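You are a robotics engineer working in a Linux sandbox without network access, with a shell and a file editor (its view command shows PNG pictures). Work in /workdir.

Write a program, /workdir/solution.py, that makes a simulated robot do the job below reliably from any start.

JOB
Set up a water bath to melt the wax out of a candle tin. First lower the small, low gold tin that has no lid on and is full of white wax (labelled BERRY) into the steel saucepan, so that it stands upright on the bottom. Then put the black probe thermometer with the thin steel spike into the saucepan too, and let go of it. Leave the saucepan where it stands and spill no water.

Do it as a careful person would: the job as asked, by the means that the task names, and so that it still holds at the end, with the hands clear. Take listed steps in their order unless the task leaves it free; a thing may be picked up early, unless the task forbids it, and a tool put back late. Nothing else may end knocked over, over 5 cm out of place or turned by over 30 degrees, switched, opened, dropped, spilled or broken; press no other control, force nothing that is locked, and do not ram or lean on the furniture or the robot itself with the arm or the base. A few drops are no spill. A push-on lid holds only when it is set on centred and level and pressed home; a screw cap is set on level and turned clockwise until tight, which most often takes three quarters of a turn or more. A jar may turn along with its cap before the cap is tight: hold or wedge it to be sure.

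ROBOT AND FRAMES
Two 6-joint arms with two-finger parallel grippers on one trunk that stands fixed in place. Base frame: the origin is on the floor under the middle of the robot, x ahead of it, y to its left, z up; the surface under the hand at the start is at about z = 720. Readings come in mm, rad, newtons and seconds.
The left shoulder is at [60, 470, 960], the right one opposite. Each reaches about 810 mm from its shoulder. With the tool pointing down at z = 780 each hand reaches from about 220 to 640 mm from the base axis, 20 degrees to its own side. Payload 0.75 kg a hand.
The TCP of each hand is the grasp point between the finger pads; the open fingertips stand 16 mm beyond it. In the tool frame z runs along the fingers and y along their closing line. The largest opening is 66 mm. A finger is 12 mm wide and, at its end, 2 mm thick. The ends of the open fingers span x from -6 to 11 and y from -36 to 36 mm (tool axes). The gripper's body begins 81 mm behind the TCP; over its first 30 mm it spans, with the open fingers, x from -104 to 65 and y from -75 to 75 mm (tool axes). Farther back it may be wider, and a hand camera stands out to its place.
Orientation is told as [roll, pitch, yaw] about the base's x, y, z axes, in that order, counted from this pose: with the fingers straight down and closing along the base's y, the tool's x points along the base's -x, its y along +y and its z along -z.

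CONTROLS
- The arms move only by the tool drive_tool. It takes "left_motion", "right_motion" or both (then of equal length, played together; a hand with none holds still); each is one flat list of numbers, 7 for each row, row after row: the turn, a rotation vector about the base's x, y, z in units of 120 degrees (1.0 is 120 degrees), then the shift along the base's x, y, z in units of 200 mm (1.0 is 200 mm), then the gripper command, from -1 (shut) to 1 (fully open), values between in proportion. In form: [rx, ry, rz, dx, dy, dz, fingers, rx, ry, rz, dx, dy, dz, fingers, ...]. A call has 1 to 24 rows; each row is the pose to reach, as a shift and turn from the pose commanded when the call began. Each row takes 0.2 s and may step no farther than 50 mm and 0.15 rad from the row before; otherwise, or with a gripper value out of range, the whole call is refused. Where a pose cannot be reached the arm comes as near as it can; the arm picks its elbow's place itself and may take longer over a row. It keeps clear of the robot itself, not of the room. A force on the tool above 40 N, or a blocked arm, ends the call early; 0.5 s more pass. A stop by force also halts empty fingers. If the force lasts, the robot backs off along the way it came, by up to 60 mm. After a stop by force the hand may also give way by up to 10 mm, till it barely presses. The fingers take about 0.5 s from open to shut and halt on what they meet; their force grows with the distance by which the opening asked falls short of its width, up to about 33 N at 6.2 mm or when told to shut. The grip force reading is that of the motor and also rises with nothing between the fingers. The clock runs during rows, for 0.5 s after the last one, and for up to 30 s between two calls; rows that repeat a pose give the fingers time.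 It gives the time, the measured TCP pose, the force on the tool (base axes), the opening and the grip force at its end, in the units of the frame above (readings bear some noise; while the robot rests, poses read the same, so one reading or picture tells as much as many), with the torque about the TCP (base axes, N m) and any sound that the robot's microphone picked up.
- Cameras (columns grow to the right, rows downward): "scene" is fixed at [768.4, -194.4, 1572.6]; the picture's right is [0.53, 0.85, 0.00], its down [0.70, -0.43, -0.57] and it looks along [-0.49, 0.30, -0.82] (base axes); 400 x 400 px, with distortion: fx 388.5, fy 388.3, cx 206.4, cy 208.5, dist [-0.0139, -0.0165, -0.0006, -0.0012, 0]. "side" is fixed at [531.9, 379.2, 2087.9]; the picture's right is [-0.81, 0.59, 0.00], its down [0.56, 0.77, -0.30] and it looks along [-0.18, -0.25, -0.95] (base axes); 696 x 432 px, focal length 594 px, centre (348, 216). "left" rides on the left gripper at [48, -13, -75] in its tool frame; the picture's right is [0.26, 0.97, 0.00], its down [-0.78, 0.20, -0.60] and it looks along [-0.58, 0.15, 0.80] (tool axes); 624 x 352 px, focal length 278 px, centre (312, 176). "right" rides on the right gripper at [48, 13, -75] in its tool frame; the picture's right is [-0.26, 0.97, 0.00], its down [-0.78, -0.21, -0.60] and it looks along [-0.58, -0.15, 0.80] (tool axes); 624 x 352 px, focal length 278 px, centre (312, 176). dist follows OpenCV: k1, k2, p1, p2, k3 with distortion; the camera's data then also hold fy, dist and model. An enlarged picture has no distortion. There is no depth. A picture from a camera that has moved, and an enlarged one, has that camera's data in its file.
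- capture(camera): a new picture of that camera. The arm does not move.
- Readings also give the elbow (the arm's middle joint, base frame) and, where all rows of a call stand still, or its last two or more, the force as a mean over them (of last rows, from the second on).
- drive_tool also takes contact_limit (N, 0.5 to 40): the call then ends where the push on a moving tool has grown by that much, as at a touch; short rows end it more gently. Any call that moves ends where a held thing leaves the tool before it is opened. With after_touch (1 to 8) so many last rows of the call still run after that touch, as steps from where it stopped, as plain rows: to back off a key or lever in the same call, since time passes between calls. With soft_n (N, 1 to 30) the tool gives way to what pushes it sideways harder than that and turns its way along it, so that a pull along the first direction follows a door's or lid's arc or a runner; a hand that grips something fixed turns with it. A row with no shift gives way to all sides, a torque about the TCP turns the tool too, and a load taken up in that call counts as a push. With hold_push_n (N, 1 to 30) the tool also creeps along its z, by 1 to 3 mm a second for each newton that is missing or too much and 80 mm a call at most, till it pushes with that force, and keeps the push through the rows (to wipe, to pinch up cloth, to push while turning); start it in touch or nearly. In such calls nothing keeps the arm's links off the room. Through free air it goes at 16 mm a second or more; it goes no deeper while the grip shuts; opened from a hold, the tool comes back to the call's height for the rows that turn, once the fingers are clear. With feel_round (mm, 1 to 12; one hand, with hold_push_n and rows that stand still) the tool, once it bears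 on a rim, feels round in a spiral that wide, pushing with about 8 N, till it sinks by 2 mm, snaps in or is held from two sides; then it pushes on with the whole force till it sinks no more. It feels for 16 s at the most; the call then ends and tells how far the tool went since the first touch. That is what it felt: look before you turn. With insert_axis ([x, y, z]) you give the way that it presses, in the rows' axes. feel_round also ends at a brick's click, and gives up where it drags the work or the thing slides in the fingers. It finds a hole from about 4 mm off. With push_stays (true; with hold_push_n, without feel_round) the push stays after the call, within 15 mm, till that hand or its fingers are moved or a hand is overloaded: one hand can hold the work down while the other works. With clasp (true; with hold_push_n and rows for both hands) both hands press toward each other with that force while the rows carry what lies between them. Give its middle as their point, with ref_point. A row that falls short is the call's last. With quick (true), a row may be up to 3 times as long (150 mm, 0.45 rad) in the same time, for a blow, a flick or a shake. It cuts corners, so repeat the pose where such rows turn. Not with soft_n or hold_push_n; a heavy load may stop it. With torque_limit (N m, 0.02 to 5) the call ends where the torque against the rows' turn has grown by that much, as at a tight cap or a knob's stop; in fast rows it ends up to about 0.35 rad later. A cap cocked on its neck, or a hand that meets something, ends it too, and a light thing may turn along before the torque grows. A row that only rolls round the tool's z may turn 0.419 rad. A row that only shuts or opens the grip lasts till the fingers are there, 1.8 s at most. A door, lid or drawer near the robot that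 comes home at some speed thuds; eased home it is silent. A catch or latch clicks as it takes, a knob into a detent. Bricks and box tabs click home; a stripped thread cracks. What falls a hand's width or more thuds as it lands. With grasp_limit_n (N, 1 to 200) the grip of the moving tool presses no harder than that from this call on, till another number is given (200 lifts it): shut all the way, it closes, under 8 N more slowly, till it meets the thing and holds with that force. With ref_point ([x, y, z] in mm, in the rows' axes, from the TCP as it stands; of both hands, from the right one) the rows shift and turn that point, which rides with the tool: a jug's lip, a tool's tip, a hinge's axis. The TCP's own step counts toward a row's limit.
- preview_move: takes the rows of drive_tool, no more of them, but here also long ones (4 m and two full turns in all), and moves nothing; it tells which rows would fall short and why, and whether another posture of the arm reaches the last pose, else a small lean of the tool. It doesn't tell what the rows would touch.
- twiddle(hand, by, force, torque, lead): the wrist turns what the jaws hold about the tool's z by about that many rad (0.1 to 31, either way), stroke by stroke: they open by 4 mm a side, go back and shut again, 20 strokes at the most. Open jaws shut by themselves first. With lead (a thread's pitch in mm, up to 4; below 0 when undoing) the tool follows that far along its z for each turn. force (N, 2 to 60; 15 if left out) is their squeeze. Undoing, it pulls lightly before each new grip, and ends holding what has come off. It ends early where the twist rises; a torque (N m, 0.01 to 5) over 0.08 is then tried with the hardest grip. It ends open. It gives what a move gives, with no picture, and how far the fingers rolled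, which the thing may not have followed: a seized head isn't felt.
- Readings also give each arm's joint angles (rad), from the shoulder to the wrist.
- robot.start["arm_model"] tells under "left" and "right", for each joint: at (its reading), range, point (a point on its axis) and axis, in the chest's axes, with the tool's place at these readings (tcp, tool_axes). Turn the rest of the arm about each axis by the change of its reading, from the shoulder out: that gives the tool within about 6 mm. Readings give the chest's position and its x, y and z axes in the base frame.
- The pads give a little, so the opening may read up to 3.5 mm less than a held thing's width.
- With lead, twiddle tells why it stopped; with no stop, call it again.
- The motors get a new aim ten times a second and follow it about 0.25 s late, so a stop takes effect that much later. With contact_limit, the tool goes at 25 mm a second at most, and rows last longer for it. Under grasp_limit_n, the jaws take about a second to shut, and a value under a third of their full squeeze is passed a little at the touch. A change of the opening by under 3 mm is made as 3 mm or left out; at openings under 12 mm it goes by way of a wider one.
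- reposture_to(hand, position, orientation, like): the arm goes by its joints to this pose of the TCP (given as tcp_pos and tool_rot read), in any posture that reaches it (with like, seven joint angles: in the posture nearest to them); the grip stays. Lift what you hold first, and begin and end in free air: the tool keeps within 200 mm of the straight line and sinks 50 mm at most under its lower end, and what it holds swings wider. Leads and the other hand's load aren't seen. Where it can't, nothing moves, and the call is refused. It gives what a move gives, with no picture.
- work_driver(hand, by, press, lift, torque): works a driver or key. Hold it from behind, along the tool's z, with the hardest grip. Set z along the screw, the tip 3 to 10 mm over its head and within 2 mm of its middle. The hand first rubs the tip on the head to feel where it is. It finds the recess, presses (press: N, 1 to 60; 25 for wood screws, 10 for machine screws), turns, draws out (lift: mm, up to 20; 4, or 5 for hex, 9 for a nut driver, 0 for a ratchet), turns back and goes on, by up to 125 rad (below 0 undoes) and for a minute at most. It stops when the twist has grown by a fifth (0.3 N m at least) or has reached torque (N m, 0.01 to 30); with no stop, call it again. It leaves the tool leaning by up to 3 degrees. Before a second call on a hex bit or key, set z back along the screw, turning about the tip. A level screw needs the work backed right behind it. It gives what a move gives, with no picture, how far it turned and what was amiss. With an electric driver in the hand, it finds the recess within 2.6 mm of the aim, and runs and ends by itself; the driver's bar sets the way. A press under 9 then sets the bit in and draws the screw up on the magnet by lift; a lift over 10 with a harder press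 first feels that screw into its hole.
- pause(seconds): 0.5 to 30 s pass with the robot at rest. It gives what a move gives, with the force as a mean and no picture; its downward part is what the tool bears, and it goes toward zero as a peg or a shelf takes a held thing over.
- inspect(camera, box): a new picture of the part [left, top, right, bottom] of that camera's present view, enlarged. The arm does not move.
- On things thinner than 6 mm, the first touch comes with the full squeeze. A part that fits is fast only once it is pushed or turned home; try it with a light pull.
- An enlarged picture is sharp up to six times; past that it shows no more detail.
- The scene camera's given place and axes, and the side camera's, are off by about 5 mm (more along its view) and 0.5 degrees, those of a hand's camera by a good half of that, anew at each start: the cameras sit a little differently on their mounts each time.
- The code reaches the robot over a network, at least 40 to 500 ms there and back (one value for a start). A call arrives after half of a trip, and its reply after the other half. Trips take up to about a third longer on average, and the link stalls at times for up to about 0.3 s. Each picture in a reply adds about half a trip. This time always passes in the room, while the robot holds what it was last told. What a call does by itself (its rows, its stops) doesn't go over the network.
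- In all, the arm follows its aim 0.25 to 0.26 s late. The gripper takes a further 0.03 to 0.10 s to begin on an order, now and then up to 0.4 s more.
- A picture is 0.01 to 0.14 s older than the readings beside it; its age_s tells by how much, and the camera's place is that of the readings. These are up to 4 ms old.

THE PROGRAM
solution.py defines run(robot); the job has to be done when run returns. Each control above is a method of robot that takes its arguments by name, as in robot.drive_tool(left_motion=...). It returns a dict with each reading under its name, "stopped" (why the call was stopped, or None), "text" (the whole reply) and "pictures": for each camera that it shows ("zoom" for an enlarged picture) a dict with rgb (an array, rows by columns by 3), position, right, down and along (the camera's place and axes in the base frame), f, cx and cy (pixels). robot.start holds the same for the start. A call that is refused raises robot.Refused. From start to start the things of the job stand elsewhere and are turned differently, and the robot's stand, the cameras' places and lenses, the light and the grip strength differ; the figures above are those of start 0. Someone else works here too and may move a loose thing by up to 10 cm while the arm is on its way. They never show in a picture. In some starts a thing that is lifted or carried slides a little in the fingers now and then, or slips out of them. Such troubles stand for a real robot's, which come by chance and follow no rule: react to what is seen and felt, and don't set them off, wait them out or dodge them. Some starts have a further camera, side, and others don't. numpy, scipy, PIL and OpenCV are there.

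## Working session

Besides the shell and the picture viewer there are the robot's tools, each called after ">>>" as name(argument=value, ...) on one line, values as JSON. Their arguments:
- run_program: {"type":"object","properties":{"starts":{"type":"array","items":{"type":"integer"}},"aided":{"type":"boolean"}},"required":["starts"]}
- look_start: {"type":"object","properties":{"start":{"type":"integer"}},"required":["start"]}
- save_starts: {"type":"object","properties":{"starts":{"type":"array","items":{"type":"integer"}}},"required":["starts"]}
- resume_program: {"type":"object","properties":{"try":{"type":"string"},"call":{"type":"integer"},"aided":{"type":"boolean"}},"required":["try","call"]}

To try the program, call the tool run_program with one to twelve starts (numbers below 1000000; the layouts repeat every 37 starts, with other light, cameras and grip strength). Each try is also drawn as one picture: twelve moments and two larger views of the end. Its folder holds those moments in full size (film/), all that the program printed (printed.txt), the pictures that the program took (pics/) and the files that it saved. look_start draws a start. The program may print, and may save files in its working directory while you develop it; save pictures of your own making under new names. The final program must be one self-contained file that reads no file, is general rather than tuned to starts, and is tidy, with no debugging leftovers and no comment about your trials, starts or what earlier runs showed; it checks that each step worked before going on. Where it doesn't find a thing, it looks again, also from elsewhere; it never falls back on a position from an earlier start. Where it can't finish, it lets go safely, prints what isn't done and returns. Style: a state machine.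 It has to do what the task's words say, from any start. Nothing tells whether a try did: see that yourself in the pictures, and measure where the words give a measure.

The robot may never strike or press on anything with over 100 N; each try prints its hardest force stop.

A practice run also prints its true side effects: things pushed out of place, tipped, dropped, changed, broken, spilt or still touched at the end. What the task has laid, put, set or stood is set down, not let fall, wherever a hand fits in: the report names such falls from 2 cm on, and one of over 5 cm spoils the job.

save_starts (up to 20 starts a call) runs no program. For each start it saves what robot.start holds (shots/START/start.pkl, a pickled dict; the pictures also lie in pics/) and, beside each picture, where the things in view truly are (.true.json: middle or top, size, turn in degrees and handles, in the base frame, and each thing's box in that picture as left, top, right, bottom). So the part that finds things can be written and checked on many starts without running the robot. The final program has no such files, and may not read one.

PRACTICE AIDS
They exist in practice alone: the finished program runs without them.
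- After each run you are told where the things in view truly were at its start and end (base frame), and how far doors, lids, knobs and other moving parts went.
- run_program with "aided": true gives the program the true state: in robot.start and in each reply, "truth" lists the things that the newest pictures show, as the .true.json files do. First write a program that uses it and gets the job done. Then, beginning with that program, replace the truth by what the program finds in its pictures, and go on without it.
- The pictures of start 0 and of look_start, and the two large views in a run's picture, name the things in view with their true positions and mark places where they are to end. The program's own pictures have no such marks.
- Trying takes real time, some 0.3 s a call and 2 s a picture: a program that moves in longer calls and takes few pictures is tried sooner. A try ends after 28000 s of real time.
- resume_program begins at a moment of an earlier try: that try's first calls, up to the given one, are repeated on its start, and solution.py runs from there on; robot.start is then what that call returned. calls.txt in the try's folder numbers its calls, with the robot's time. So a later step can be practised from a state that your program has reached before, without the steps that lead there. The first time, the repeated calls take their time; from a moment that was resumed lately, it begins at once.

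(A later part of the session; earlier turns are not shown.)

```bash
cd /workdir && cat src/c_arm.py
```

```text
# ---------------------------------------------------------------- arms

UPPER_ARM, FOREARM, WRIST_TO_TCP = 305.9, 300.0, 200.0
CROSSING_HEIGHT = TABLE + 165    # of the TCP, clear of the pan and the stand
HEADINGS = np.arange(24) * 15 * DEG
NEVER = 1e6                      # the cost of what cannot be done


def beyond(value, easy, limit):
    """A cost that is 0 up to easy, grows to 1 at limit, and forbids what lies past it."""
    share = np.maximum((value - easy) / (limit - easy), 0)
    return np.where(share > 1, NEVER, share ** 2)


def lean_and_yaw(axes):
    """Split a tool's orientation into a turn about the vertical and then a lean (rotation vector)."""
    across = np.cross(-UP, axes[:, 2])
    lean = across / np.sinc(np.arccos(np.clip(-axes[2, 2], -1, 1)) / np.pi)
    return lean, bearing((turn(-lean) @ axes @ TOOL_DOWN)[:, 0])


class Arm:
    """One arm. Its readings are corrected by skew, the tilt between the hand as read and as it truly
    is, which is learnt from upright things in its camera and turns with the arm's first joint."""

    def __init__(self, robot, name, readings):
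        self.robot, self.name, self.readings = robot, name, readings
        self.shoulder = np.add(readings["chest position"], readings["arm_model"][name]["point"][1])
        self.skew, self.skew_doubt = np.zeros(3), 3.5 * DEG
        self.asked_opening = FULL_OPENING
        self.sinking_force = 0.0         # what the joints' friction reads as while the hand comes down freely
        self.stops = 0
        self.rest = Pose(self.shoulder + [240, 0, 70], TOOL_DOWN)
        self.mount, self.calibrated = None, False
        self.calibrate(readings["pictures"][name])

    @property
    def opening(self):
        return self.readings[self.name + "_opening"]

    @property
    def upward_force(self):
        return self.readings[self.name + "_force"][2]

    @property
    def tool(self):
        at = np.array(self.readings[self.name + "_tcp_pos"], float)
        axes = Rotation.from_euler("xyz", self.readings[self.name + "_tool_rot"]).as_matrix() @ TOOL_DOWN
        return Pose(at, self.correction(at) @ axes)

    def correction(self, at):
        return yawed(bearing(at - self.shoulder)) @ turn(self.skew) @ yawed(-bearing(at - self.shoulder))

    def as_read(self, tool):
        return Pose(tool.at, np.swapaxes(self.correction(tool.at), -1, -2) @ tool.axes)

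    def calibrate(self, picture):
        nominal = self.as_read(self.tool).inverse() @ camera_of(picture)
        mount = true_mount(picture, nominal, self.opening)
        self.mount, self.calibrated = mount or nominal, mount is not None

    def look(self, hidden=()):
        reply = self.robot.capture(camera=self.name)
        self.readings.update(reply)
        picture, tool = reply["pictures"][self.name], self.tool
        if not self.calibrated and self.opening > FULL_OPENING - 2:
            self.calibrate(picture)
        fingers = [tool.points(solid) for solid in finger_solids(self.opening)]
        return View(picture, tool @ self.mount, fingers + list(hidden))

    def learn_tilt(self, seen, error):
        """Put the tilt error (a rotation vector) of a thing that stands level down to the hand."""
        at = self.tool.at
        self.skew = self.skew - yawed(-bearing(at - self.shoulder)) @ error
        self.skew_doubt = max(0.7 * self.skew_doubt, 1.5 * DEG)
        return Pose(at + turn(-error) @ (seen.at - at), turn(-error) @ seen.axes)

    def solids(self):
        """Rough outlines of the links and the hand, to blank them out of the fixed cameras' pictures."""
        tool, elbow = self.tool, np.array(self.readings[self.name + "_elbow"], float)
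        wrist, ball = tool.points([0, 0, -WRIST_TO_TCP]), 55 * np.vstack([np.eye(3), -np.eye(3)])
        body = list(product((-104, 65), (-75, 75), (-81, -130))) + [(0, 0, -WRIST_TO_TCP)]
        return [np.vstack([self.shoulder + ball, elbow + ball]), np.vstack([elbow + ball, wrist + ball]),
                tool.points(body)] + [tool.points(solid) for solid in finger_solids(self.opening)]

    def strain(self, tools):
        """The cost of the arm's posture for each of these tool poses, by how near its limits it comes."""
        axes = self.as_read(tools).axes
        along = axes[..., 2]
        wrist = tools.at - WRIST_TO_TCP * along - self.shoulder
        span = np.linalg.norm(wrist, axis=-1)
        hinge = unit(np.cross(UP, wrist))
        bend = np.arccos(np.clip((UPPER_ARM ** 2 + span ** 2 - FOREARM ** 2) / (2 * UPPER_ARM * span), -1, 1))
        rise = np.arcsin(wrist[..., 2] / span) + bend
        elbow = UPPER_ARM * (np.cos(rise)[..., None] * np.cross(hinge, UP) + np.sin(rise)[..., None] * UP)
        forearm = unit(wrist - elbow)
        wrist_hinge = unit(np.cross(forearm, along))
        pitch, roll, spin = (np.arccos(np.clip(np.sum(a * b, -1), -1, 1)) for a, b in
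                             ((forearm, along), (hinge, wrist_hinge), (wrist_hinge, axes[..., 1])))
        return (6 * beyond(span, 535, 598) + beyond(-rise, -16 * DEG, -9.2 * DEG) + beyond(-pitch, -0.7, -0.3)
                + beyond(roll, 0.4, 1.2) + beyond(spin, 1.2, 2.8))

    def vantage(self, target, distance, yaw):
        """An easy pose, with about this yaw, that has target in the clear between the fingers, or None."""
        outward = unit(np.cross(target - self.shoulder, UP))
        ways = list(product((0, 10, 20, 30), HEADINGS))
        axes = np.array([turn(lean * DEG * outward) @ yawed(yaw + away) @ TOOL_DOWN for lean, away in ways])
        tools = Pose(target - axes @ [-0.3 * distance - 30, 0, distance], axes)
        costs = self.strain(tools) + [(lean / 15) ** 2 + 2 * wrap(away) ** 2 for lean, away in ways]
        return tools[costs.argmin()] if costs.min() < NEVER / 10 else None

    def drive(self, shifts, turns):
        grip, height = 2 * self.asked_opening / FULL_OPENING - 1, self.tool.at[2]
        rows = np.hstack([np.divide(turns, 120 * DEG), np.divide(shifts, 200), np.full((len(shifts), 1), grip)])
        reply = self.robot.drive_tool(**{self.name + "_motion": rows.ravel().tolist()})
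        self.readings.update(reply)
        if self.tool.at[2] < height - 12:
            self.sinking_force = self.upward_force
        self.stops += reply["stopped"] is not None
        return reply["stopped"] is None

    def fingers(self, opening):
        self.asked_opening = opening
        return self.drive(np.zeros((3, 3)), np.zeros((3, 3)))

    def nudge(self, shift):
        return self.drive([shift], [np.zeros(3)])

    def path(self, start, goal, step):
        """Poses from start to goal, at most step apart, turning the way that the wrist allows."""
        ends = []
        for pose in (start, goal):
            lean, yaw = lean_and_yaw(pose.axes)
            azimuth = bearing(pose.at - self.shoulder)
            ends.append(np.concatenate([pose.at, lean, [azimuth + wrap(yaw - azimuth)]]))
        way = ends[1] - ends[0]
        count = int(max(np.linalg.norm(way[:3]) / step, (np.linalg.norm(way[3:6]) + abs(way[6])) / 0.12)) + 1
        rows = np.linspace(ends[0], ends[1], count + 1)
        return Pose(rows[:, :3], turn(rows[:, 3:6]) @ yawed(rows[:, 6]) @ TOOL_DOWN)

    def glide(self, goal, step):
        """Ask for the move from the present pose to goal."""
        path = self.path(self.as_read(self.tool), self.as_read(goal), step)
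        for first in range(0, len(path.at) - 1, 22):
            rows = path[first + 1:first + 23]
            if not self.drive(rows.at - path.at[first], turn_of(rows.axes @ path.axes[first].T)):
                return False
        return True

    def miss(self, goal):
        """How far the tool is from goal, in place and in angle."""
        tool = self.tool
        return np.linalg.norm(goal.at - tool.at), np.linalg.norm(turn_of(goal.axes @ tool.axes.T))

    def move(self, goal, within=10.0, step=35.0):
        """Go to goal; the soft joints fall short, so ask again for what is left. False if it was stopped."""
        for _ in range(3 if within > 5 else 7):
            shift, angle = self.miss(goal)
            if shift < within and angle < (1.2 + 0.4 * within) * DEG:
                break
            if not self.glide(goal, step):
                return False
        return True

    def descend(self, goal, within):
        """Come down to goal. Its height matters little, so the joints are spared from turning back for it."""
        for _ in range(6):
            if not self.glide(goal, 12):
                return False
            along = goal.axes[:, 2]
            short = (goal.at - self.tool.at) @ along
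            if -8 < short < 3:
                goal = goal.shifted(-short * along)
            shift, angle = self.miss(goal)
            if shift < within and angle < 2 * DEG:
                break
        return True

    def sink(self, depth):
        """Go down in short steps, by depth at most. If the hand meets something, ease off it and say so."""
        floor = self.tool.at[2] - depth
        for _ in range(int(depth / 3) + 8):
            height = self.tool.at[2]
            if height < floor + 0.8:
                break
            self.nudge(-np.clip(height - floor, 1.5, 3) * UP)
            push = self.upward_force - self.sinking_force
            if push > 4 and height - self.tool.at[2] < 1.2:
                self.nudge(min(push / 2, 6) * UP)
                return True
        return False

    def travel(self, goal, height, within=10.0):
        """Rise to height, cross over to goal and come down on it. False if it was stopped."""
        return (self.move(self.tool.raised_to(height)) and self.move(goal.raised_to(height), 15)
                and self.move(goal, within))

    def back_off(self, distance):
        tool = self.tool
        self.move(tool.shifted(-distance * tool.axes[:, 2]), step=15)

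    def park(self):
        """Go to the side, out of the way of the other arm and of the cameras. False if already there."""
        if self.miss(self.rest)[0] < 40:
            return False
        self.travel(self.rest, CROSSING_HEIGHT, 30)
        return True
```

```bash
cd /workdir && cat src/d_plan.py
```

```text
# ---------------------------------------------------------------- planning

STAND_FRONT, STAND_TOP = 178.0, 835.0
MAP_MIDDLE, MAP_HALF, MAP_STEP = np.array([420.0, 0.0, TABLE]), 420.0, 4.0
RELAY_COST = 3.0
APPROACH_OPENING = {Tin: FULL_OPENING, Probe: 50.0}
RELEASE_OPENING = {Tin: FULL_OPENING, Probe: 36.0}


def hand_points(opening):
    """Points on the outside of the fingers, the camera and the gripper's body, in the tool frame."""
    points = [(x, sign * (opening / 2 + y), z) for sign in (1, -1) for z, xs, y in (
        (FINGERTIP, (-2, 10), 4.5), (-12, (-12, 14), 16), (-35, (-21, 17), 22), (-58, (-29, 20), 27)) for x in xs]
    points += [(x, y, -66) for x in (45, 65) for y in (-25, 25)]
    points += [(x, y, -81) for x in (-104, -70, -35, 0, 35, 65) for y in (-75, 75)]
    return np.array(points + [(x, y, -81) for x in (-104, 65) for y in (-37, 0, 37)], float)


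def body_points(thing):
    if thing is Tin:
        return circle(TIN_RADIUS, 0, 12)
    return np.array([(s - PROBE_GRIP, y, 0) for s in (0, 40, 80) for y in (-10, 10)]
                    + [(s - PROBE_GRIP, 0, 0) for s in (110, 140, 170, PROBE_LENGTH)], float)


def leaning_poses(pan, offsets, headings, gaps):
    """Poses of the thermometer with its body on the rim and its tip on the bottom, a gap short of the
    wall, on a line that passes the pan's axis by an offset."""
    off, yaw, gap = np.array(list(product(offsets, headings, gaps)), float).T
    ahead, behind = np.sqrt((PAN_INNER - gap) ** 2 - off ** 2), np.sqrt((PAN_INNER + 4) ** 2 - off ** 2)
    tip, drop = np.stack([ahead, off, np.full_like(off, PAN_FLOOR + 2)], -1), PAN_RIM - PAN_FLOOR - 2
    slope = np.arctan2(drop, ahead + behind) + np.arcsin(PROBE_AXIS / np.hypot(drop, ahead + behind))
    axes = turn(slope[:, None] * ACROSS)
    return Pose(pan.at, yawed(yaw)) @ Pose(tip - axes @ Probe.TIP, axes)


def holds(thing):
    """Ways to hold a thing, as tool poses in its frame, with their costs."""
    if thing is Tin:
        ways = product((0,), (0, -5, 5, -10, 10, -15, 15), (0, -4, 4))
        grip, depth = np.array([0, 0, 14.0]), 5.0
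    else:
        ways = product((0, 180), (-14, -7, 0, 7, 14, 21), (0, -5, 5, -10, 10, -15, 15))
        grip, depth = np.array([0, 0, PROBE_AXIS]), 6.5
    tips, poses, costs = hand_points(APPROACH_OPENING[thing]), [], []
    for yaw, pitch, roll in ways:
        axes = Rotation.from_euler("zxy", [yaw, roll, -pitch], degrees=True).as_matrix() @ TOOL_DOWN
        pose = Pose(grip - axes @ [PAD, 0, FINGERTIP - depth], axes)
        poses.append(pose.shifted(max(0.0, -pose.points(tips)[:, 2].min()) * UP))
        costs.append((pitch / 10) ** 2 + (roll / 5) ** 2 if thing is Tin
                     else ((pitch - 9) / 14) ** 2 + (roll / 7) ** 2 + 2 * (yaw != 0))
    return Pose.stack(poses), np.array(costs)


class World:
    """Where the things were last seen, and which parts of the table are bare."""

    def __init__(self):
        self.where = {}
        self.room = None

    def map_table(self, views):
        """How far each place is from the table's edge and from clutter; the job's things are kept apart."""
        bare = cluttered = False
        for view in views:
            for thing, pose in self.where.items():
                for solid in thing.solids(12.0):
                    view.hide(pose.points(solid))
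            _, channels = view.from_above(MAP_MIDDLE, MAP_HALF, MAP_STEP)
            roughness = cv2.morphologyEx(np.nan_to_num(channels), cv2.MORPH_GRADIENT, np.ones((5, 5))).max(-1)
            glare = (channels @ LIGHT > 0) & (roughness < 0.16)
            wood = glare | ((foreign(channels) < 0) & (np.abs(channels @ GOLD) < 0.1))
            bare, cluttered = bare | wood, cluttered | (np.isfinite(channels).all(-1) & ~wood)
        _, parts, sizes, _ = cv2.connectedComponentsWithStats(cv2.erode(bare.astype(np.uint8), None))
        top = (parts > 0) & (sizes[parts, cv2.CC_STAT_AREA] > 0.3 * sizes[1:, cv2.CC_STAT_AREA].max(initial=0))
        table = np.zeros(bare.shape, np.uint8)
        if top.any():
            cv2.fillConvexPoly(table, cv2.convexHull(cv2.findNonZero(top.astype(np.uint8))), 1)
        self.room = MAP_STEP * cv2.distanceTransform(table & (bare | ~cluttered), cv2.DIST_L2, 5)

    def room_at(self, points):
        cells = np.clip((points[..., :2] - MAP_MIDDLE[:2] + MAP_HALF) / MAP_STEP, 0, len(self.room) - 1)
        cells = np.round(cells).astype(int)
        return self.room[cells[..., 0], cells[..., 1]]

    def from_pan(self, point):
        return np.linalg.norm((point - self.where[Pan].at)[:2])

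    def shift_pan(self, pose):
        """Note the pan's new place; what stands in it goes along. Gives the shift."""
        shift = pose.at - self.where[Pan].at
        for thing in [thing for thing, known in self.where.items() if self.from_pan(known.at) < PAN_INNER]:
            self.where[thing] = self.where[thing].shifted(shift)
        return shift

    def clearance(self, points, carried):
        """How far points are from the stand, the pan and the other thing, all taken down to the table."""
        pan = self.where[Pan]
        flat, height = points[..., :2], points[..., 2] - pan.at[2]
        wall = np.abs(np.linalg.norm(flat - pan.at[:2], axis=-1) - (PAN_OUTER + PAN_INNER) / 2)
        handle = pan.points([[PAN_OUTER + 15, 0, 0], [HANDLE_END - 15, 0, 0]])[:, :2]
        gaps = [np.maximum(points[..., 0] - STAND_FRONT, points[..., 2] - STAND_TOP),
                np.maximum(wall - (PAN_OUTER - PAN_INNER) / 2, height - PAN_RIM),
                np.maximum(segment_distance(flat, *handle) - 18, height - PAN_RIM)]
        if carried is not Tin and Tin in self.where:
            tin = self.where[Tin].at
            gaps.append(np.maximum(np.linalg.norm(flat - tin[:2], axis=-1) - TIN_RADIUS,
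                                   points[..., 2] - tin[2] - TIN_HEIGHT))
        if carried is not Probe and Probe in self.where:
            ends = self.where[Probe].points([Probe.REAR, Probe.TIP])[:, :2]
            gaps.append(np.maximum(segment_distance(flat, *ends) - 8, height - 2 * PROBE_AXIS))
        return np.min(gaps, 0)

    def hand_cost(self, arm, tools, thing, opening):
        """The cost of each tool pose for the arm's posture, there and above, and for its clearance."""
        cost = arm.strain(tools) + 0.3 * arm.strain(tools.shifted(70 * UP))
        open_ = cost < NEVER / 10
        gap = self.clearance(tools[open_].points(hand_points(opening)), thing).min(-1)
        cost[open_] += 4 * beyond(-gap, -20, -3)
        return cost

    def crossing_height(self, arm, goal, thing, hold):
        """The lowest height at which the hand and its load get to goal well clear of everything."""
        load = hold.local(body_points(thing))
        for height in np.arange(TABLE + 60, CROSSING_HEIGHT, 15):
            path = arm.path(arm.tool.raised_to(height), goal.raised_to(height), 12)
            points = path.points(np.vstack([load, hand_points(arm.opening)]))
            gap = min(self.clearance(points, thing).min(), points[..., 2].min() - TABLE - 10)
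            if gap > 18 and self.room_at(path.points(load)).min() > 10:
                return height
        return CROSSING_HEIGHT

    def places_in_pan(self, thing):
        """Poses in which the thing may rest in the pan, with their costs."""
        pan = self.where[Pan]
        if thing is Tin:
            off, side, yaw = np.array(list(product((12, 18, 24), HEADINGS[::2], HEADINGS))).T
            spots = pan.at + off[:, None] * (yawed(side) @ AHEAD) + PAN_FLOOR * UP
            return Pose(spots, yawed(yaw)), (24 - off) / 8
        poses = leaning_poses(pan, range(-40, 41, 8), HEADINGS, [9])
        line = poses.points(np.linspace(Probe.REAR, Probe.TIP, 40))[..., :2]
        off, to_tin = (np.linalg.norm(line - other.at[:2], axis=-1).min(-1) for other in (pan, self.where[Tin]))
        to_handle = np.linalg.norm(line[:, 0] - pan.points(PAN_OUTER * AHEAD)[:2], axis=-1)
        return poses, (off / 32) ** 2 + 2 * beyond(TIN_RADIUS - to_tin, -18, -5) + beyond(-to_handle, -60, -30)

    def places_on_table(self, thing, arms):
        """Free places that all these arms come near: poses by place and heading, with their costs."""
        spots = np.pad(square_grid(260, 20).reshape(-1, 2), ((0, 0), (0, 1))) + MAP_MIDDLE
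        near = np.max([np.linalg.norm((spots - arm.shoulder)[:, :2], axis=1) for arm in arms], 0) < 645
        spots = spots[near & (self.room_at(spots) > 20)]
        shape = (len(spots), len(HEADINGS))
        poses = Pose(np.broadcast_to(spots[:, None], shape + (3,)), np.broadcast_to(yawed(HEADINGS), shape + (3, 3)))
        points = poses.points(body_points(thing))
        gap = np.minimum(self.room_at(points), self.clearance(points, thing)).min(-1)
        return poses, 3 * beyond(-gap, -55, -12)

    def pick_costs(self, arm, thing, ways):
        """For each hold, the cheapest frame of the thing (the round tin has many) to take it by, and its cost."""
        seen = self.where[thing]
        poses = Pose.stack([Pose(seen.at, yawed(yaw)) for yaw in (HEADINGS if thing is Tin else [seen.yaw])])
        tools = poses[:, None] @ ways
        opening = APPROACH_OPENING[thing]
        beside = np.array([[PAD, sign * (opening / 2 + 14), FINGERTIP] for sign in (1, -1)])
        crowding = np.clip(1 - self.room_at(tools.points(beside)) / 12, 0, 1).sum(-1)
        costs = self.hand_cost(arm, tools, thing, opening) + 0.7 * crowding
        return poses[costs.argmin(0)], costs.min(0)

    def place_costs(self, arm, thing, places, costs, ways):
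        """The cost of setting the thing down, for each place and each hold."""
        total = np.full(costs.shape + (len(ways.at),), NEVER)
        fit = costs < NEVER / 10
        total[fit] = costs[fit][:, None] + self.hand_cost(arm, places[fit][:, None] @ ways, thing,
                                                          RELEASE_OPENING[thing])
        return total

    def best_place_in_pan(self, arm, thing, hold):
        """The best place for a thing that is in the hand, sparing needless turns; None if there is none."""
        places, costs = self.places_in_pan(thing)
        turning = np.linalg.norm(turn_of(places.axes @ hold.axes @ arm.tool.axes.T), axis=-1)
        total = self.place_costs(arm, thing, places, costs + 0.2 * turning, Pose.stack([hold]))[:, 0]
        return places[total.argmin()] if total.min() < NEVER / 10 else None

    def plan(self, thing, arms):
        """The next carry: into the pan, or to a place on the table from which it can be taken there."""
        ways, way_costs = holds(thing)
        in_pan, in_pan_costs = self.places_in_pan(thing)
        picks = {arm: self.pick_costs(arm, thing, ways) for arm in arms}
        finish = {arm: self.place_costs(arm, thing, in_pan, in_pan_costs, ways) + way_costs for arm in arms}
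        options = []
        for arm in arms:
            total = finish[arm] + picks[arm][1]
            place, way = np.unravel_index(total.argmin(), total.shape)
            options.append(Carry(total.min(), arm, picks[arm][0][way], ways[way], in_pan[place], True))
        if min(option.cost for option in options) > RELAY_COST:
            spots, spot_costs = self.places_on_table(thing, arms)
            if spot_costs.size:
                there = {arm: self.place_costs(arm, thing, spots, spot_costs / 2, ways) for arm in arms}
                onward = np.min([(there[arm] + finish[arm].min(0)).min(-1) for arm in arms], 0)
                if thing is Tin:
                    onward = onward.min(1, keepdims=True)
                for arm in arms:
                    total = there[arm] + onward[..., None] + picks[arm][1] + way_costs + RELAY_COST
                    spot, heading, way = np.unravel_index(total.argmin(), total.shape)
                    options.append(Carry(total.min(), arm, picks[arm][0][way], ways[way], spots[spot, heading], False))
        best = min(options, key=lambda option: option.cost)
        return best if best.cost < NEVER / 10 else None


@dataclass
class Carry:
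    cost: float
    arm: Arm
    source: Pose                 # the thing where it is taken
    hold: Pose                   # the tool in the thing's frame
    place: Pose                  # the thing where it is set down
    into_pan: bool
    tries: int = 0
```

```bash
cd /workdir && cat src/e_job.py
```

```text
# ---------------------------------------------------------------- the job

GRIPPED_OPENING = {Tin: (48.0, 62.0), Probe: (12.0, 26.0)}
LOOK_HEIGHTS = {Tin: (110, 72, 40, 3), Probe: (110, 65, 32, 8)}
LOOKOUTS = [np.array([x, side * y, TABLE]) for side in (-1, 1) for x, y in ((330, 330), (510, 330), (510, 110), (330, 110))]
MOST_STEPS, MOST_STOPS, MOST_SWEEPS = 150, 7, 2


class Job:
    """The state machine. Each state is a method that returns the next one, or None at the end."""

    def __init__(self, robot):
        self.robot, self.readings = robot, dict(robot.start)
        self.arms = [Arm(robot, name, self.readings) for name in ("left", "right")]
        self.fixed_cameras = [name for name in ("scene", "side") if name in robot.start["pictures"]]
        self.world = World()
        self.where = self.world.where
        self.to_do = [Tin, Probe]
        self.carry = None
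        self.pan_seen_by = None
        self.sweeps = 0

    @property
    def thing(self):
        return self.to_do[0]

    @property
    def arm(self):
        return self.carry.arm

    @property
    def missing(self):
        return [thing for thing in [Pan] + self.to_do if thing not in self.where]

    def run(self):
        state, steps = self.survey, 0
        try:
            while state and steps < MOST_STEPS and sum(arm.stops for arm in self.arms) < MOST_STOPS:
                state, steps = state(), steps + 1
        except self.robot.Refused as refusal:
            print("A call was refused:", refusal)
        self.finish()

    def finish(self):
        """Set down whatever is held, clear the hands and tell how things stand."""
        if self.to_do and self.carry and self.holding():
            self.put_back()
        for arm in self.arms:
            arm.park()
        if self.to_do:
            print("Not done: not seen to be in the saucepan:", ", ".join(thing.name for thing in self.to_do))
        else:
            print("Done: the tin stands in the saucepan and the thermometer leans in it.")

    # ---- seeing

    def fixed_view(self, camera):
        reply = self.robot.capture(camera=camera)
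        self.readings.update(reply)
        return View(reply["pictures"][camera], hidden=[solid for arm in self.arms for solid in arm.solids()])

    def find_with_fixed(self, camera, view, thing):
        """Rough places in the whole view, each tested in an enlarged picture."""
        height, width = view.channels.shape[:2]
        for rough in thing.candidates(view, MAP_MIDDLE, 330, 4):
            outline = view.project(rough.points(drum(thing.size, 2 * thing.middle)))
            box = np.clip([outline.min(0), outline.max(0)], 0, [width, height]).astype(int)
            if np.min(box[1] - box[0]) < 16:
                continue
            zoom = View(self.robot.inspect(camera=camera, box=box.ravel().tolist())["pictures"]["zoom"])
            fit = locate(zoom, thing, rough.at, 20, thing.spread(0, 0), 1)
            if fit:
                return Pan.with_handle(view, fit.pose) if thing is Pan else fit.pose
        return None

    def find_with_hand(self, arm, view, thing, near, learn=True):
        """The thing as this hand's camera sees it near the given pose, or None."""
        spread = thing.spread(10, arm.skew_doubt if learn else 0)
        fit = best_fit(view, thing, [near], spread)
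        if fit is None or fit.support < 0.85:
            fit = max(filter(None, [fit, locate(view, thing, near.at, 110, spread)]), key=Fit.merit, default=None)
        if fit is None:
            return None
        pose = fit.pose
        if learn and fit.seen > 0.5:
            error = np.cross(UP, pose.axes[:, 2])
            if thing is Probe:
                error = pose.axes[:, 1] * (error @ pose.axes[:, 1])
            pose = arm.learn_tilt(pose, error)
            view.camera = arm.tool @ arm.mount
        pose = thing.levelled(pose)
        return pose if thing is Probe else Pose(pose.at, near.axes)

    def look_down(self, arm, target, distance, away=0.0):
        """Bring this hand's camera over target, turned by about away; its view, or None."""
        goal = arm.vantage(target, distance, lean_and_yaw(arm.tool.axes)[1] + away)
        if goal is None:
            return None
        self.make_way(arm)
        arm.asked_opening = FULL_OPENING
        return arm.look() if arm.travel(goal, CROSSING_HEIGHT, 6) else None

    def seen_in_pan(self, view, thing):
        """The pose of the tin if it stands on the pan's bottom, or of the thermometer if it leans in it."""
        pan = self.where[Pan]
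        if thing is Tin:
            fit = locate(view, Tin, pan.at + PAN_FLOOR * UP, 60, Tin.spread(5, 0.03), 3)
            if fit and abs(fit.pose.at[2] - pan.at[2] - PAN_FLOOR) < 10 and fit.pose.axes[2, 2] > np.cos(8 * DEG):
                return Tin.levelled(fit.pose) if self.world.from_pan(fit.pose.at) < PAN_INNER else None
            return None
        poses = leaning_poses(pan, range(-63, 64, 3), np.arange(180) * 2 * DEG, (2, 8, 14))
        fit = best_fit(view, ProbeAloft, ProbeAloft.likeliest(view, poses, 8), [6, 6, 4, 0.3, 0.05, 0.08])
        if fit:
            tip = fit.pose.points(Probe.TIP)
            return fit.pose if self.world.from_pan(tip) < PAN_OUTER and tip[2] < pan.at[2] + PAN_RIM / 2 else None
        return None

    def look_into_pan(self, arm, things):
        """Note the places of the pan and of these things in it, looking from other sides too if need be.
        Gives what was not seen."""
        unseen = [Pan] + things
        for away in (0.0, 1.0, -2.0):
            view = self.look_down(arm, self.where[Pan].at + PAN_RIM * UP, 100, away)
            pan = view and self.find_with_hand(arm, view, Pan, self.where[Pan])
            if pan:
                self.world.shift_pan(pan)
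                self.pan_seen_by = arm
                poses = {thing: self.seen_in_pan(view, thing) for thing in unseen if thing is not Pan}
                self.where.update({thing: pose for thing, pose in poses.items() if pose})
                unseen = [thing for thing, pose in poses.items() if not pose]
            if not unseen:
                break
        return unseen

    def forget(self, things):
        for thing in things:
            self.where.pop(thing, None)
            if thing is Pan:
                self.pan_seen_by = None

    def holding(self):
        low, high = GRIPPED_OPENING[self.thing]
        return self.arm.asked_opening == 0 and low < self.arm.opening < high

    def check_hold(self):
        """See how the thing now sits in the fingers; the view with the thing blanked out, or None if it is gone."""
        view = self.arm.look()
        if not self.holding():
            return None
        held = self.arm.tool @ self.carry.hold.inverse()
        if self.thing is Tin:
            fit = best_fit(view, Tin, [held], [4, 4, 4, 0.06, 0.06, 0])
        else:
            fit = best_fit(view, ProbeAloft, [held], [4, 1.5, 3, 0.05, 0.08, 0.02])
        if fit:
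            held = fit.pose
            self.carry.hold = held.inverse() @ self.arm.tool
        for solid in self.thing.solids(3.0):
            view.hide(held.points(solid))
        return view

    # ---- moving

    def nearest_arm(self, point):
        return min(self.arms, key=lambda arm: np.linalg.norm(point - arm.shoulder))

    def make_way(self, arm):
        for other in self.arms:
            if other is not arm:
                other.park()

    def let_go(self):
        self.where[self.thing] = self.arm.tool @ self.carry.hold.inverse()
        self.arm.fingers(RELEASE_OPENING[self.thing])
        self.arm.back_off(70)

    # ---- states

    def survey(self):
        """Find whatever is not known, with the fixed cameras."""
        views = []
        for camera in self.fixed_cameras:
            views.append(self.fixed_view(camera))
            for thing in self.missing:
                pose = self.find_with_fixed(camera, views[-1], thing)
                if pose:
                    self.where[thing] = pose
        if self.missing:
            return self.search
        if self.world.room is None:
            self.world.map_table(views)
        return self.plan

    def search(self):
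        """Clear the fixed cameras' view; if that was done, go over the table with the hands' cameras."""
        if any([arm.park() for arm in self.arms]):
            return self.survey
        self.sweeps += 1
        if self.sweeps > MOST_SWEEPS:
            return None
        for target in LOOKOUTS:
            arm = self.nearest_arm(target)
            view = self.look_down(arm, target, 165)
            for thing in self.missing if view else ():
                fit = locate(view, thing, target, 170, thing.spread(10, arm.skew_doubt), 3)
                if fit:
                    pose = thing.levelled(fit.pose)
                    self.where[thing] = Pan.with_handle(view, pose) if thing is Pan else pose
            if not self.missing:
                return self.survey
        return self.recover if self.missing == [self.thing] else self.search

    def plan(self):
        """Choose the next carry: which arm, which hold and which place."""
        if self.missing:
            return self.survey
        carry = self.world.plan(self.thing, self.arms)
        if carry is None:
            if self.world.from_pan(self.where[self.thing].at) < PAN_INNER:
                return self.check_pan
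            self.forget([self.thing])
            return self.search
        self.carry, self.sweeps = carry, 0
        self.make_way(carry.arm)
        return self.view_pan if carry.into_pan and self.pan_seen_by is not carry.arm else self.approach

    def view_pan(self):
        """The hand that is to fill the pan sees it first, while nothing in the fingers hides it."""
        if Pan in self.look_into_pan(self.arm, [] if self.thing is Tin else [Tin]):
            self.forget([Pan])
        return self.plan

    def approach(self):
        """Come down on the thing in stages, looking at each, till the open fingers stand around it."""
        arm, carry, thing = self.arm, self.carry, self.thing
        arm.asked_opening = APPROACH_OPENING[thing]
        for stage, (within, leeway) in enumerate(((8, 35), (5, 20), (2.5, 20), (2.5, 8))):
            height, grip = LOOK_HEIGHTS[thing][stage], carry.source @ carry.hold
            goal = grip.shifted(-height * grip.axes[:, 2])
            if stage == 0:
                arrived = arm.travel(goal.shifted(25 * goal.axes[:, 0]), CROSSING_HEIGHT, within)
            else:
                arrived = arm.descend(goal, within)
            if arrived and stage == 3:
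                arm.sink(arm.tool.at[2] - grip.at[2])
            seen = self.find_with_hand(arm, arm.look(), thing, carry.source, learn=stage in (1, 2))
            if seen is None:
                self.forget([thing])
                break
            moved = np.linalg.norm((seen.at - carry.source.at)[:2])
            self.where[thing] = carry.source = seen
            if moved > leeway or not arrived:
                break
        else:
            return self.grasp
        arm.back_off(max(100 - height, 0))
        return self.plan

    def grasp(self):
        """Shut the fingers, which centres the thing between them, and lift it a little."""
        arm, carry = self.arm, self.carry
        arm.fingers(0.0)
        if self.holding():
            hold = carry.source.inverse() @ arm.tool
            carry.hold = hold.shifted(-hold.axes[:, 1] * ((hold.at - carry.hold.at) @ hold.axes[:, 1]))
            arm.move(arm.tool.shifted(35 * UP), step=15)
            if self.check_hold():
                return self.bring
        return self.lost

    def bring(self):
        """Carry the thing to just above its place, as low as is safe, and check hold and pan from there."""
        arm, carry, thing = self.arm, self.carry, self.thing
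        carry.tries += 1
        if carry.into_pan:
            carry.place = self.world.best_place_in_pan(arm, thing, carry.hold)
        else:
            carry.place = Pose(np.append(carry.place.at[:2], carry.source.at[2]), carry.place.axes)
        if carry.place is None or carry.tries > 3:
            return self.put_back
        goal = (carry.place @ carry.hold).shifted((PAN_RIM + 15 if carry.into_pan else 35) * UP)
        arrived = arm.travel(goal, self.world.crossing_height(arm, goal, thing, carry.hold), 8)
        view = self.check_hold()
        if view is None:
            return self.lost
        if not arrived:
            return self.bring
        if carry.into_pan:
            pan = self.find_with_hand(arm, view, Pan, self.where[Pan])
            if pan is None:
                self.forget([Pan])
                return self.put_back
            shift = self.world.shift_pan(pan)
            carry.place = carry.place.shifted(shift)
            if np.linalg.norm(shift) > 25:
                return self.bring
        return self.set_down

    def set_down(self):
        """Lower the thing, making up for any slide in the fingers, till it is felt to rest."""
        arm, carry = self.arm, self.carry
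        for _ in range(3):
            goal = carry.place @ carry.hold
            arrived = arm.descend(goal.shifted(10 * UP), 2.5)
            if self.check_hold() is None:
                return self.lost
            held = arm.tool @ carry.hold.inverse()
            outline = body_points(self.thing)
            astray = held.points(outline) - carry.place.points(outline)
            if not arrived or np.abs(astray - astray[:, 2].mean() * UP).max() < 7:
                break
        touched = arrived and arm.sink(arm.tool.at[2] - (carry.place @ carry.hold).at[2] + 18)
        if not self.holding():
            return self.lost
        if touched:
            return self.release
        arm.move(arm.tool.raised_to(CROSSING_HEIGHT + 20))
        return self.bring

    def release(self):
        self.let_go()
        if self.carry.into_pan:
            return self.check_pan
        arm, thing = self.arm, self.thing
        seen = self.find_with_hand(arm, arm.look(), thing, thing.levelled(self.where.pop(thing)), learn=False)
        if seen:
            self.where[thing] = seen
        return self.plan

    def put_back(self):
        """Set the thing down where it was taken, to begin afresh."""
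        arm, carry = self.arm, self.carry
        arm.travel((carry.source @ carry.hold).shifted(12 * UP), CROSSING_HEIGHT + 20, 4)
        if not self.holding():
            return self.lost
        arm.sink(30)
        self.let_go()
        self.where[self.thing] = carry.source
        return self.plan

    def lost(self):
        """The fingers are empty: the thing has slipped out, or was missed."""
        arm = self.arm
        arm.fingers(APPROACH_OPENING[self.thing])
        arm.move(arm.tool.raised_to(CROSSING_HEIGHT))
        self.forget([self.thing])
        if Pan in self.where and self.world.from_pan(arm.tool.at) < PAN_OUTER + 15:
            return self.recover
        arm.park()
        return self.survey

    def recover(self):
        """See whether the thing has fallen into the pan; the tin is then taken up again and set down properly."""
        unseen = self.look_into_pan(self.nearest_arm(self.where[Pan].at), [self.thing])
        self.forget(unseen)
        if unseen:
            return self.search
        return self.plan if self.thing is Tin else self.check_pan

    def check_pan(self):
        """A step counts as done only when the pan is seen to hold all that it should by now."""
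        expected = [Tin] if self.thing is Tin else [Tin, Probe]
        unseen = self.look_into_pan(self.pan_seen_by or self.nearest_arm(self.where[Pan].at), expected)
        if self.thing in unseen:
            self.forget({Pan, self.thing} & set(unseen))
            return self.search
        if self.thing is Probe:
            self.to_do = unseen
            return None
        self.to_do.remove(Tin)
        return self.plan


def run(robot):
    Job(robot).run()
```

```bash
cd /workdir && cat src/z_dev.py mk.sh edit.py devlib.py lg.sh ev.sh res.py
```

```text
# ---- dev hook
import pickle, time, traceback
np.set_printoptions(precision=1, suppress=True, linewidth=170)
_log = open("log.txt", "w"); _n = [0]; _job = [None]; _views = []; _moves = []
def L(*a): print(*a, file=_log, flush=True)
_init = View.__init__
def _vi(self, picture, camera=None, hidden=()):
    _init(self, picture, camera, hidden); self.rgb = picture["rgb"]; _n[0] += 1; self.n = _n[0]
    _views.append(({k: v for k, v in picture.items()}, self.camera.at, self.camera.axes, [np.array(h) for h in hidden]))
    self.im = np.ascontiguousarray(np.asarray(self.rgb)[:, :, ::-1]).copy(); cv2.imwrite("o%03d.jpg" % self.n, self.im)
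View.__init__ = _vi
_bf = best_fit; _fe = fit_edges; _all = []; _calls = []
def fit_edges(*a):
    f = _fe(*a); _all.append(f); return f
def best_fit(view, thing, starts, spread, *a, **k):
    _all.clear(); starts = list(starts); f = _bf(view, thing, starts, spread, *a, **k)
    g = f or max(_all, key=lambda x: x.support)
    _calls.append((view.n, thing.__name__, [(s.at, s.axes) for s in starts], list(spread), (g.pose.at, g.pose.axes), bool(f)))
    m = thing.edges(g.pose.local(view.camera.at))
    for u in view.project(g.pose.points(m[:, :3])):
        if np.all(np.abs(u) < 5000): cv2.circle(view.im, tuple(np.round(u * 16).astype(int)), 14, (0, 255, 0) if f else (0, 0, 255), -1, cv2.LINE_AA, 4)
    cv2.imwrite("o%03d.jpg" % view.n, view.im)
    L("  fit o%03d %s %s sup %.2f seen %.2f" % (view.n, thing.name[:5], "ok" if f else "NO", g.support, g.seen), g.pose.at, "d", g.pose.at - starts[0].at, "n", g.pose.axes[:2, 2] / DEG, "yaw %.0f" % (g.pose.yaw / DEG))
    return f
_dr = Arm.drive
def _drive(self, shifts, turns, *a, **k):
    r0 = {k: v for k, v in self.readings.items() if k.startswith(self.name)}; t0 = self.tool; ok = _dr(self, shifts, turns, *a, **k); t1 = self.tool; r = self.readings
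    L("    %s t%.0f cmd" % (self.name[0], r["t"]), np.array(shifts[-1]), np.array(turns[-1]) / DEG, "got", t1.at - t0.at, turn_of(t1.axes @ t0.axes.T) / DEG, "at", t1.at, "F", np.round(r[self.name + "_force"]).astype(int), "op %.1f" % self.opening, r["stopped"] or "")
    _moves.append((self.name, np.array(shifts), np.array(turns), r0, {k: v for k, v in r.items() if k.startswith(self.name)}, r['stopped']))
    return ok
Arm.drive = _drive
_seq = []
def _wrap(name):
    f = getattr(Job, name)
    def g(self):
        c = self.carry; _seq.append(name)
        L("== %s t%.0f" % (name, self.readings["t"]), *([c.arm.name, self.to_do and self.thing.name, "cost %.1f" % c.cost, "src", c.source.at, "hold", c.hold.at, turn_of(c.hold.axes @ TOOL_DOWN) / DEG] + (["place", c.place.at, "%.0f" % (c.place.yaw / DEG)] if c.place else []) + ["skew", c.arm.skew / DEG] if c else []))
        r = f(self)
        if name == "finish":
            odd = [s for s in _seq if s not in ("survey", "plan", "view_pan", "approach", "grasp", "bring", "set_down", "release", "check_pan", "finish")]
            print("t%.0f" % self.readings["t"], "surveys", _seq.count("survey"), "approaches", _seq.count("approach"), "grasps", _seq.count("grasp"), *odd)
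        return r
    setattr(Job, name, g)
for _name in "survey search plan view_pan approach grasp bring set_down release put_back lost recover check_pan finish".split(): _wrap(_name)
_main = run
def run(robot):
    try: _main(robot)
    except Exception: L(traceback.format_exc()); raise
    finally: pickle.dump({"views": _views, "calls": _calls, "moves": _moves, "model": robot.start["arm_model"]}, open("views.pkl", "wb"))
#!/bin/bash
cd /workdir; if [ "$1" = final ]; then cat src/[a-y]_*.py > solution.py; else cat src/[a-z]_*.py > solution.py; fi; python3 -m py_compile solution.py && wc -l solution.py
def sub(path, old, new):
    s=open(path).read(); assert s.count(old)==1,(path,old,s.count(old)); open(path,'w').write(s.replace(old,new))
def between(path,a,b,new):
    s=open(path).read(); assert s.count(a)==1,(path,a,s.count(a)); i=s.index(a); j=s.index(b,i); open(path,'w').write(s[:i]+new+s[j:])
A,B,C,D,E,Z=['/workdir/src/'+n+'.py' for n in 'a_base b_vision c_arm d_plan e_job z_dev'.split()]
import pickle,glob,cv2,numpy as np,time
from dev import load,loadpic
from mont import mont
np.set_printoptions(precision=1,suppress=True,linewidth=170)
src=''.join(open(f).read() for f in sorted(glob.glob('/workdir/src/[a-y]_*.py')))
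exec(compile(src,'src','exec'))
def overlay(pic,view,thing,pose,col=(0,255,0),im=None):
    im=np.ascontiguousarray(pic['rgb'][:,:,::-1]).copy() if im is None else im
    m=thing.edges(pose.local(view.camera.at))
    for u in view.project(pose.points(m[:,:3])):
        if np.all(np.abs(u)<5000): cv2.circle(im,tuple(np.round(u*16).astype(int)),12,col,-1,cv2.LINE_AA,4)
    return im
def truepose(th,thing):
    if thing is Pan: t=th['saucepan_top']; return Pose(np.array([*t['top'][:2],720.]),yawed(t['yaw']*DEG))
    if thing is Tin: t=th['candle tin']; return Pose(np.array([*t['centre'][:2],720.]),np.eye(3))
    t=th['probe thermometer']; R=yawed(t['yaw']*DEG); return Pose(np.array([*t['centre'][:2],720.])-R[:,0]*(96.5-PROBE_GRIP),R)
def tdict(L):
    th={}
    for t in L:
        n=t['name']+('_top' if 'top' in t else '')
        th[n]=t
    return th
#!/bin/bash
sed 's/  */ /g; s/\[ /[/g; s/\. / /g; s/\.\]/]/g; s/ \]/]/g' /workdir/runs/$1/log.txt | cut -c1-175
#!/bin/bash
# ev.sh run pattern before after
/workdir/lg.sh $1 | grep -B$3 -A$4 -E "$2" | grep -v "^== plan" | sed -E 's/^(== [a-z_]+ t[0-9]+ .)[a-z]+ (.)[a-z ]+cost/\1\2 c/' | cut -c1-${5:-165}
import sys,glob,re
# brief digest of a batch of runs
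for d in sorted(glob.glob('/workdir/runs/%s_start*'%sys.argv[1]),key=lambda x:int(x.split('start')[-1])):
    L=open(d+'/log.txt').read().split('\n'); out=[]
    for l in L:
        if l.startswith('=='):
            w=l.split(); out.append({'survey':'S','plan':'','view_pan':'V','approach':' A'+(w[3][0]+w[4][0] if len(w)>4 else ''),'grasp':'G','bring':'B','set_down':'D','release':'R','check_pan':'C','finish':' F'}.get(w[1],' <'+w[1]+'>'))
        elif re.search(r'op [\d.]+ \S',l): out.append(' !'+re.split(r'op [\d.]+ ',l)[1][:28]+'! ')
    print(d.split('start')[-1],''.join(out),'|',open(d+'/printed.txt').read().strip().replace('\n',' ')[:70] if 'Done' not in open(d+'/printed.txt').read() else '')
```

```bash
cd /workdir && cat u14.py; cat u12.py; cat u1.py; ls runs; nproc; ls runs/008_start8 | head -20; ls runs/008_start8 | wc -l
```

```text
from devlib import *
ims=[]
for run,n in (('008_start11',47),('007_start5',45),('008_start16',29),('008_start10',None),('007_start2',48),('008_start14',None)):
    D=pickle.load(open('runs/%s/views.pkl'%run,'rb'))
    cs=[c for c in D['calls'] if c[1].startswith('Probe') and (n is None or c[0]==n)]
    c=cs[-1] if n else cs[1]
    pic,at,ax,hid=D['views'][c[0]-1]; v=View(pic,Pose(at,ax),hid); p=Pose(*c[4])
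    im=np.ascontiguousarray(pic['rgb'][:,:,::-1]); u=v.project(p.points([-10,0,8])); s=v.focal[0]/v.camera.local(p.at)[2]; k=400/(130*s)
    M=np.array([[k,0,200-k*u[0]],[0,k,200-k*u[1]]]); im=cv2.warpAffine(im,M,(400,400),flags=cv2.INTER_CUBIC); im=(255*(im/255.)**0.7).astype(np.uint8)
    m=Probe.edges(p.local(v.camera.at))
    for a,b in zip(v.project(p.points(m[:,:3])),v.project(p.points(m[:,:3]+0.8*m[:,3:6]))):
        a=M@[*a,1]; b=M@[*b,1]
        cv2.line(im,tuple(np.round(a*16).astype(int)),tuple(np.round(b*16).astype(int)),(0,255,255),1,cv2.LINE_AA,4); cv2.circle(im,tuple(np.round(a*16).astype(int)),20,(0,255,0),-1,cv2.LINE_AA,4)
    ims.append(im)
cv2.imwrite('v/a.png',np.vstack([np.hstack(ims[:3]),np.hstack(ims[3:])]))
from devlib import *
import sys
class J(Job):
    def __init__(s): s.world=World(); s.where=s.world.where
for d in sorted(glob.glob('runs/%s_start*'%sys.argv[1])):
    D=pickle.load(open(d+'/views.pkl','rb'))
    n=[c for c in D['calls'] if c[1]=='Pan'][int(sys.argv[2])]
    pic,at,ax,hid=D['views'][n[0]-1]
    v=View(pic,Pose(at,ax),hid); j=J(); j.where[Pan]=Pan.levelled(Pose(*n[4]))
    t=time.time()
    poses=leaning_poses(j.where[Pan], range(-63, 64, 3), np.arange(180) * 2 * DEG, (2, 8, 14))
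    st=ProbeAloft.likeliest(v,poses,8)
    fits=[fit_edges(v,ProbeAloft.edges,s,[6, 6, 4, 0.3, 0.05, 0.08],ProbeAloft.reaches) for s in st]
    p=j.seen_in_pan(v,Probe); q=j.seen_in_pan(v,Tin)
    print(d,np.array([f.support*100 for f in fits]).astype(int),p and (p.at,p.points(Probe.TIP)-j.where[Pan].at),q and q.at,round(time.time()-t,1))
from devlib import *
# coarse candidates in the scene pictures
for s in range(27):
    d,th=load(s); v=View(d['pictures']['scene']); out=[]
    for thing in (Pan,Tin,Probe):
        t0=time.time(); C=thing.candidates(v,np.array([420,0,720.]),340,4); T=truepose(th,thing)
        e=[np.linalg.norm((c.at-T.at)[:2]) for c in C]; k=int(np.argmin(e))
        c=C[k]
        if thing is Pan: c=Pan.with_handle(v,c)
        out.append('%s rank %d err %4.1f yaw %4.0f (%.1fs)'%(thing.name[:4],k,e[k],wrap(c.yaw-T.yaw)/DEG,time.time()-t0))
    print(s,' | '.join(out))
003_start0
004_start10
004_start18
005_start0
005_start12
005_start14
005_start2
005_start24
005_start4
005_start5
005_start7
006_start0
007_start1
007_start2
007_start3
007_start4
007_start5
007_start6
008_start10
008_start11
008_start12
008_start13
008_start14
008_start15
008_start16
008_start7
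008_start8
008_start9
2
calls.txt
film
film.png
log.txt
o001.jpg
o002.jpg
o003.jpg
o004.jpg
o005.jpg
o006.jpg
o007.jpg
o008.jpg
o009.jpg
o010.jpg
o011.jpg
o012.jpg
o013.jpg
o014.jpg
o015.jpg
o016.jpg
92
```

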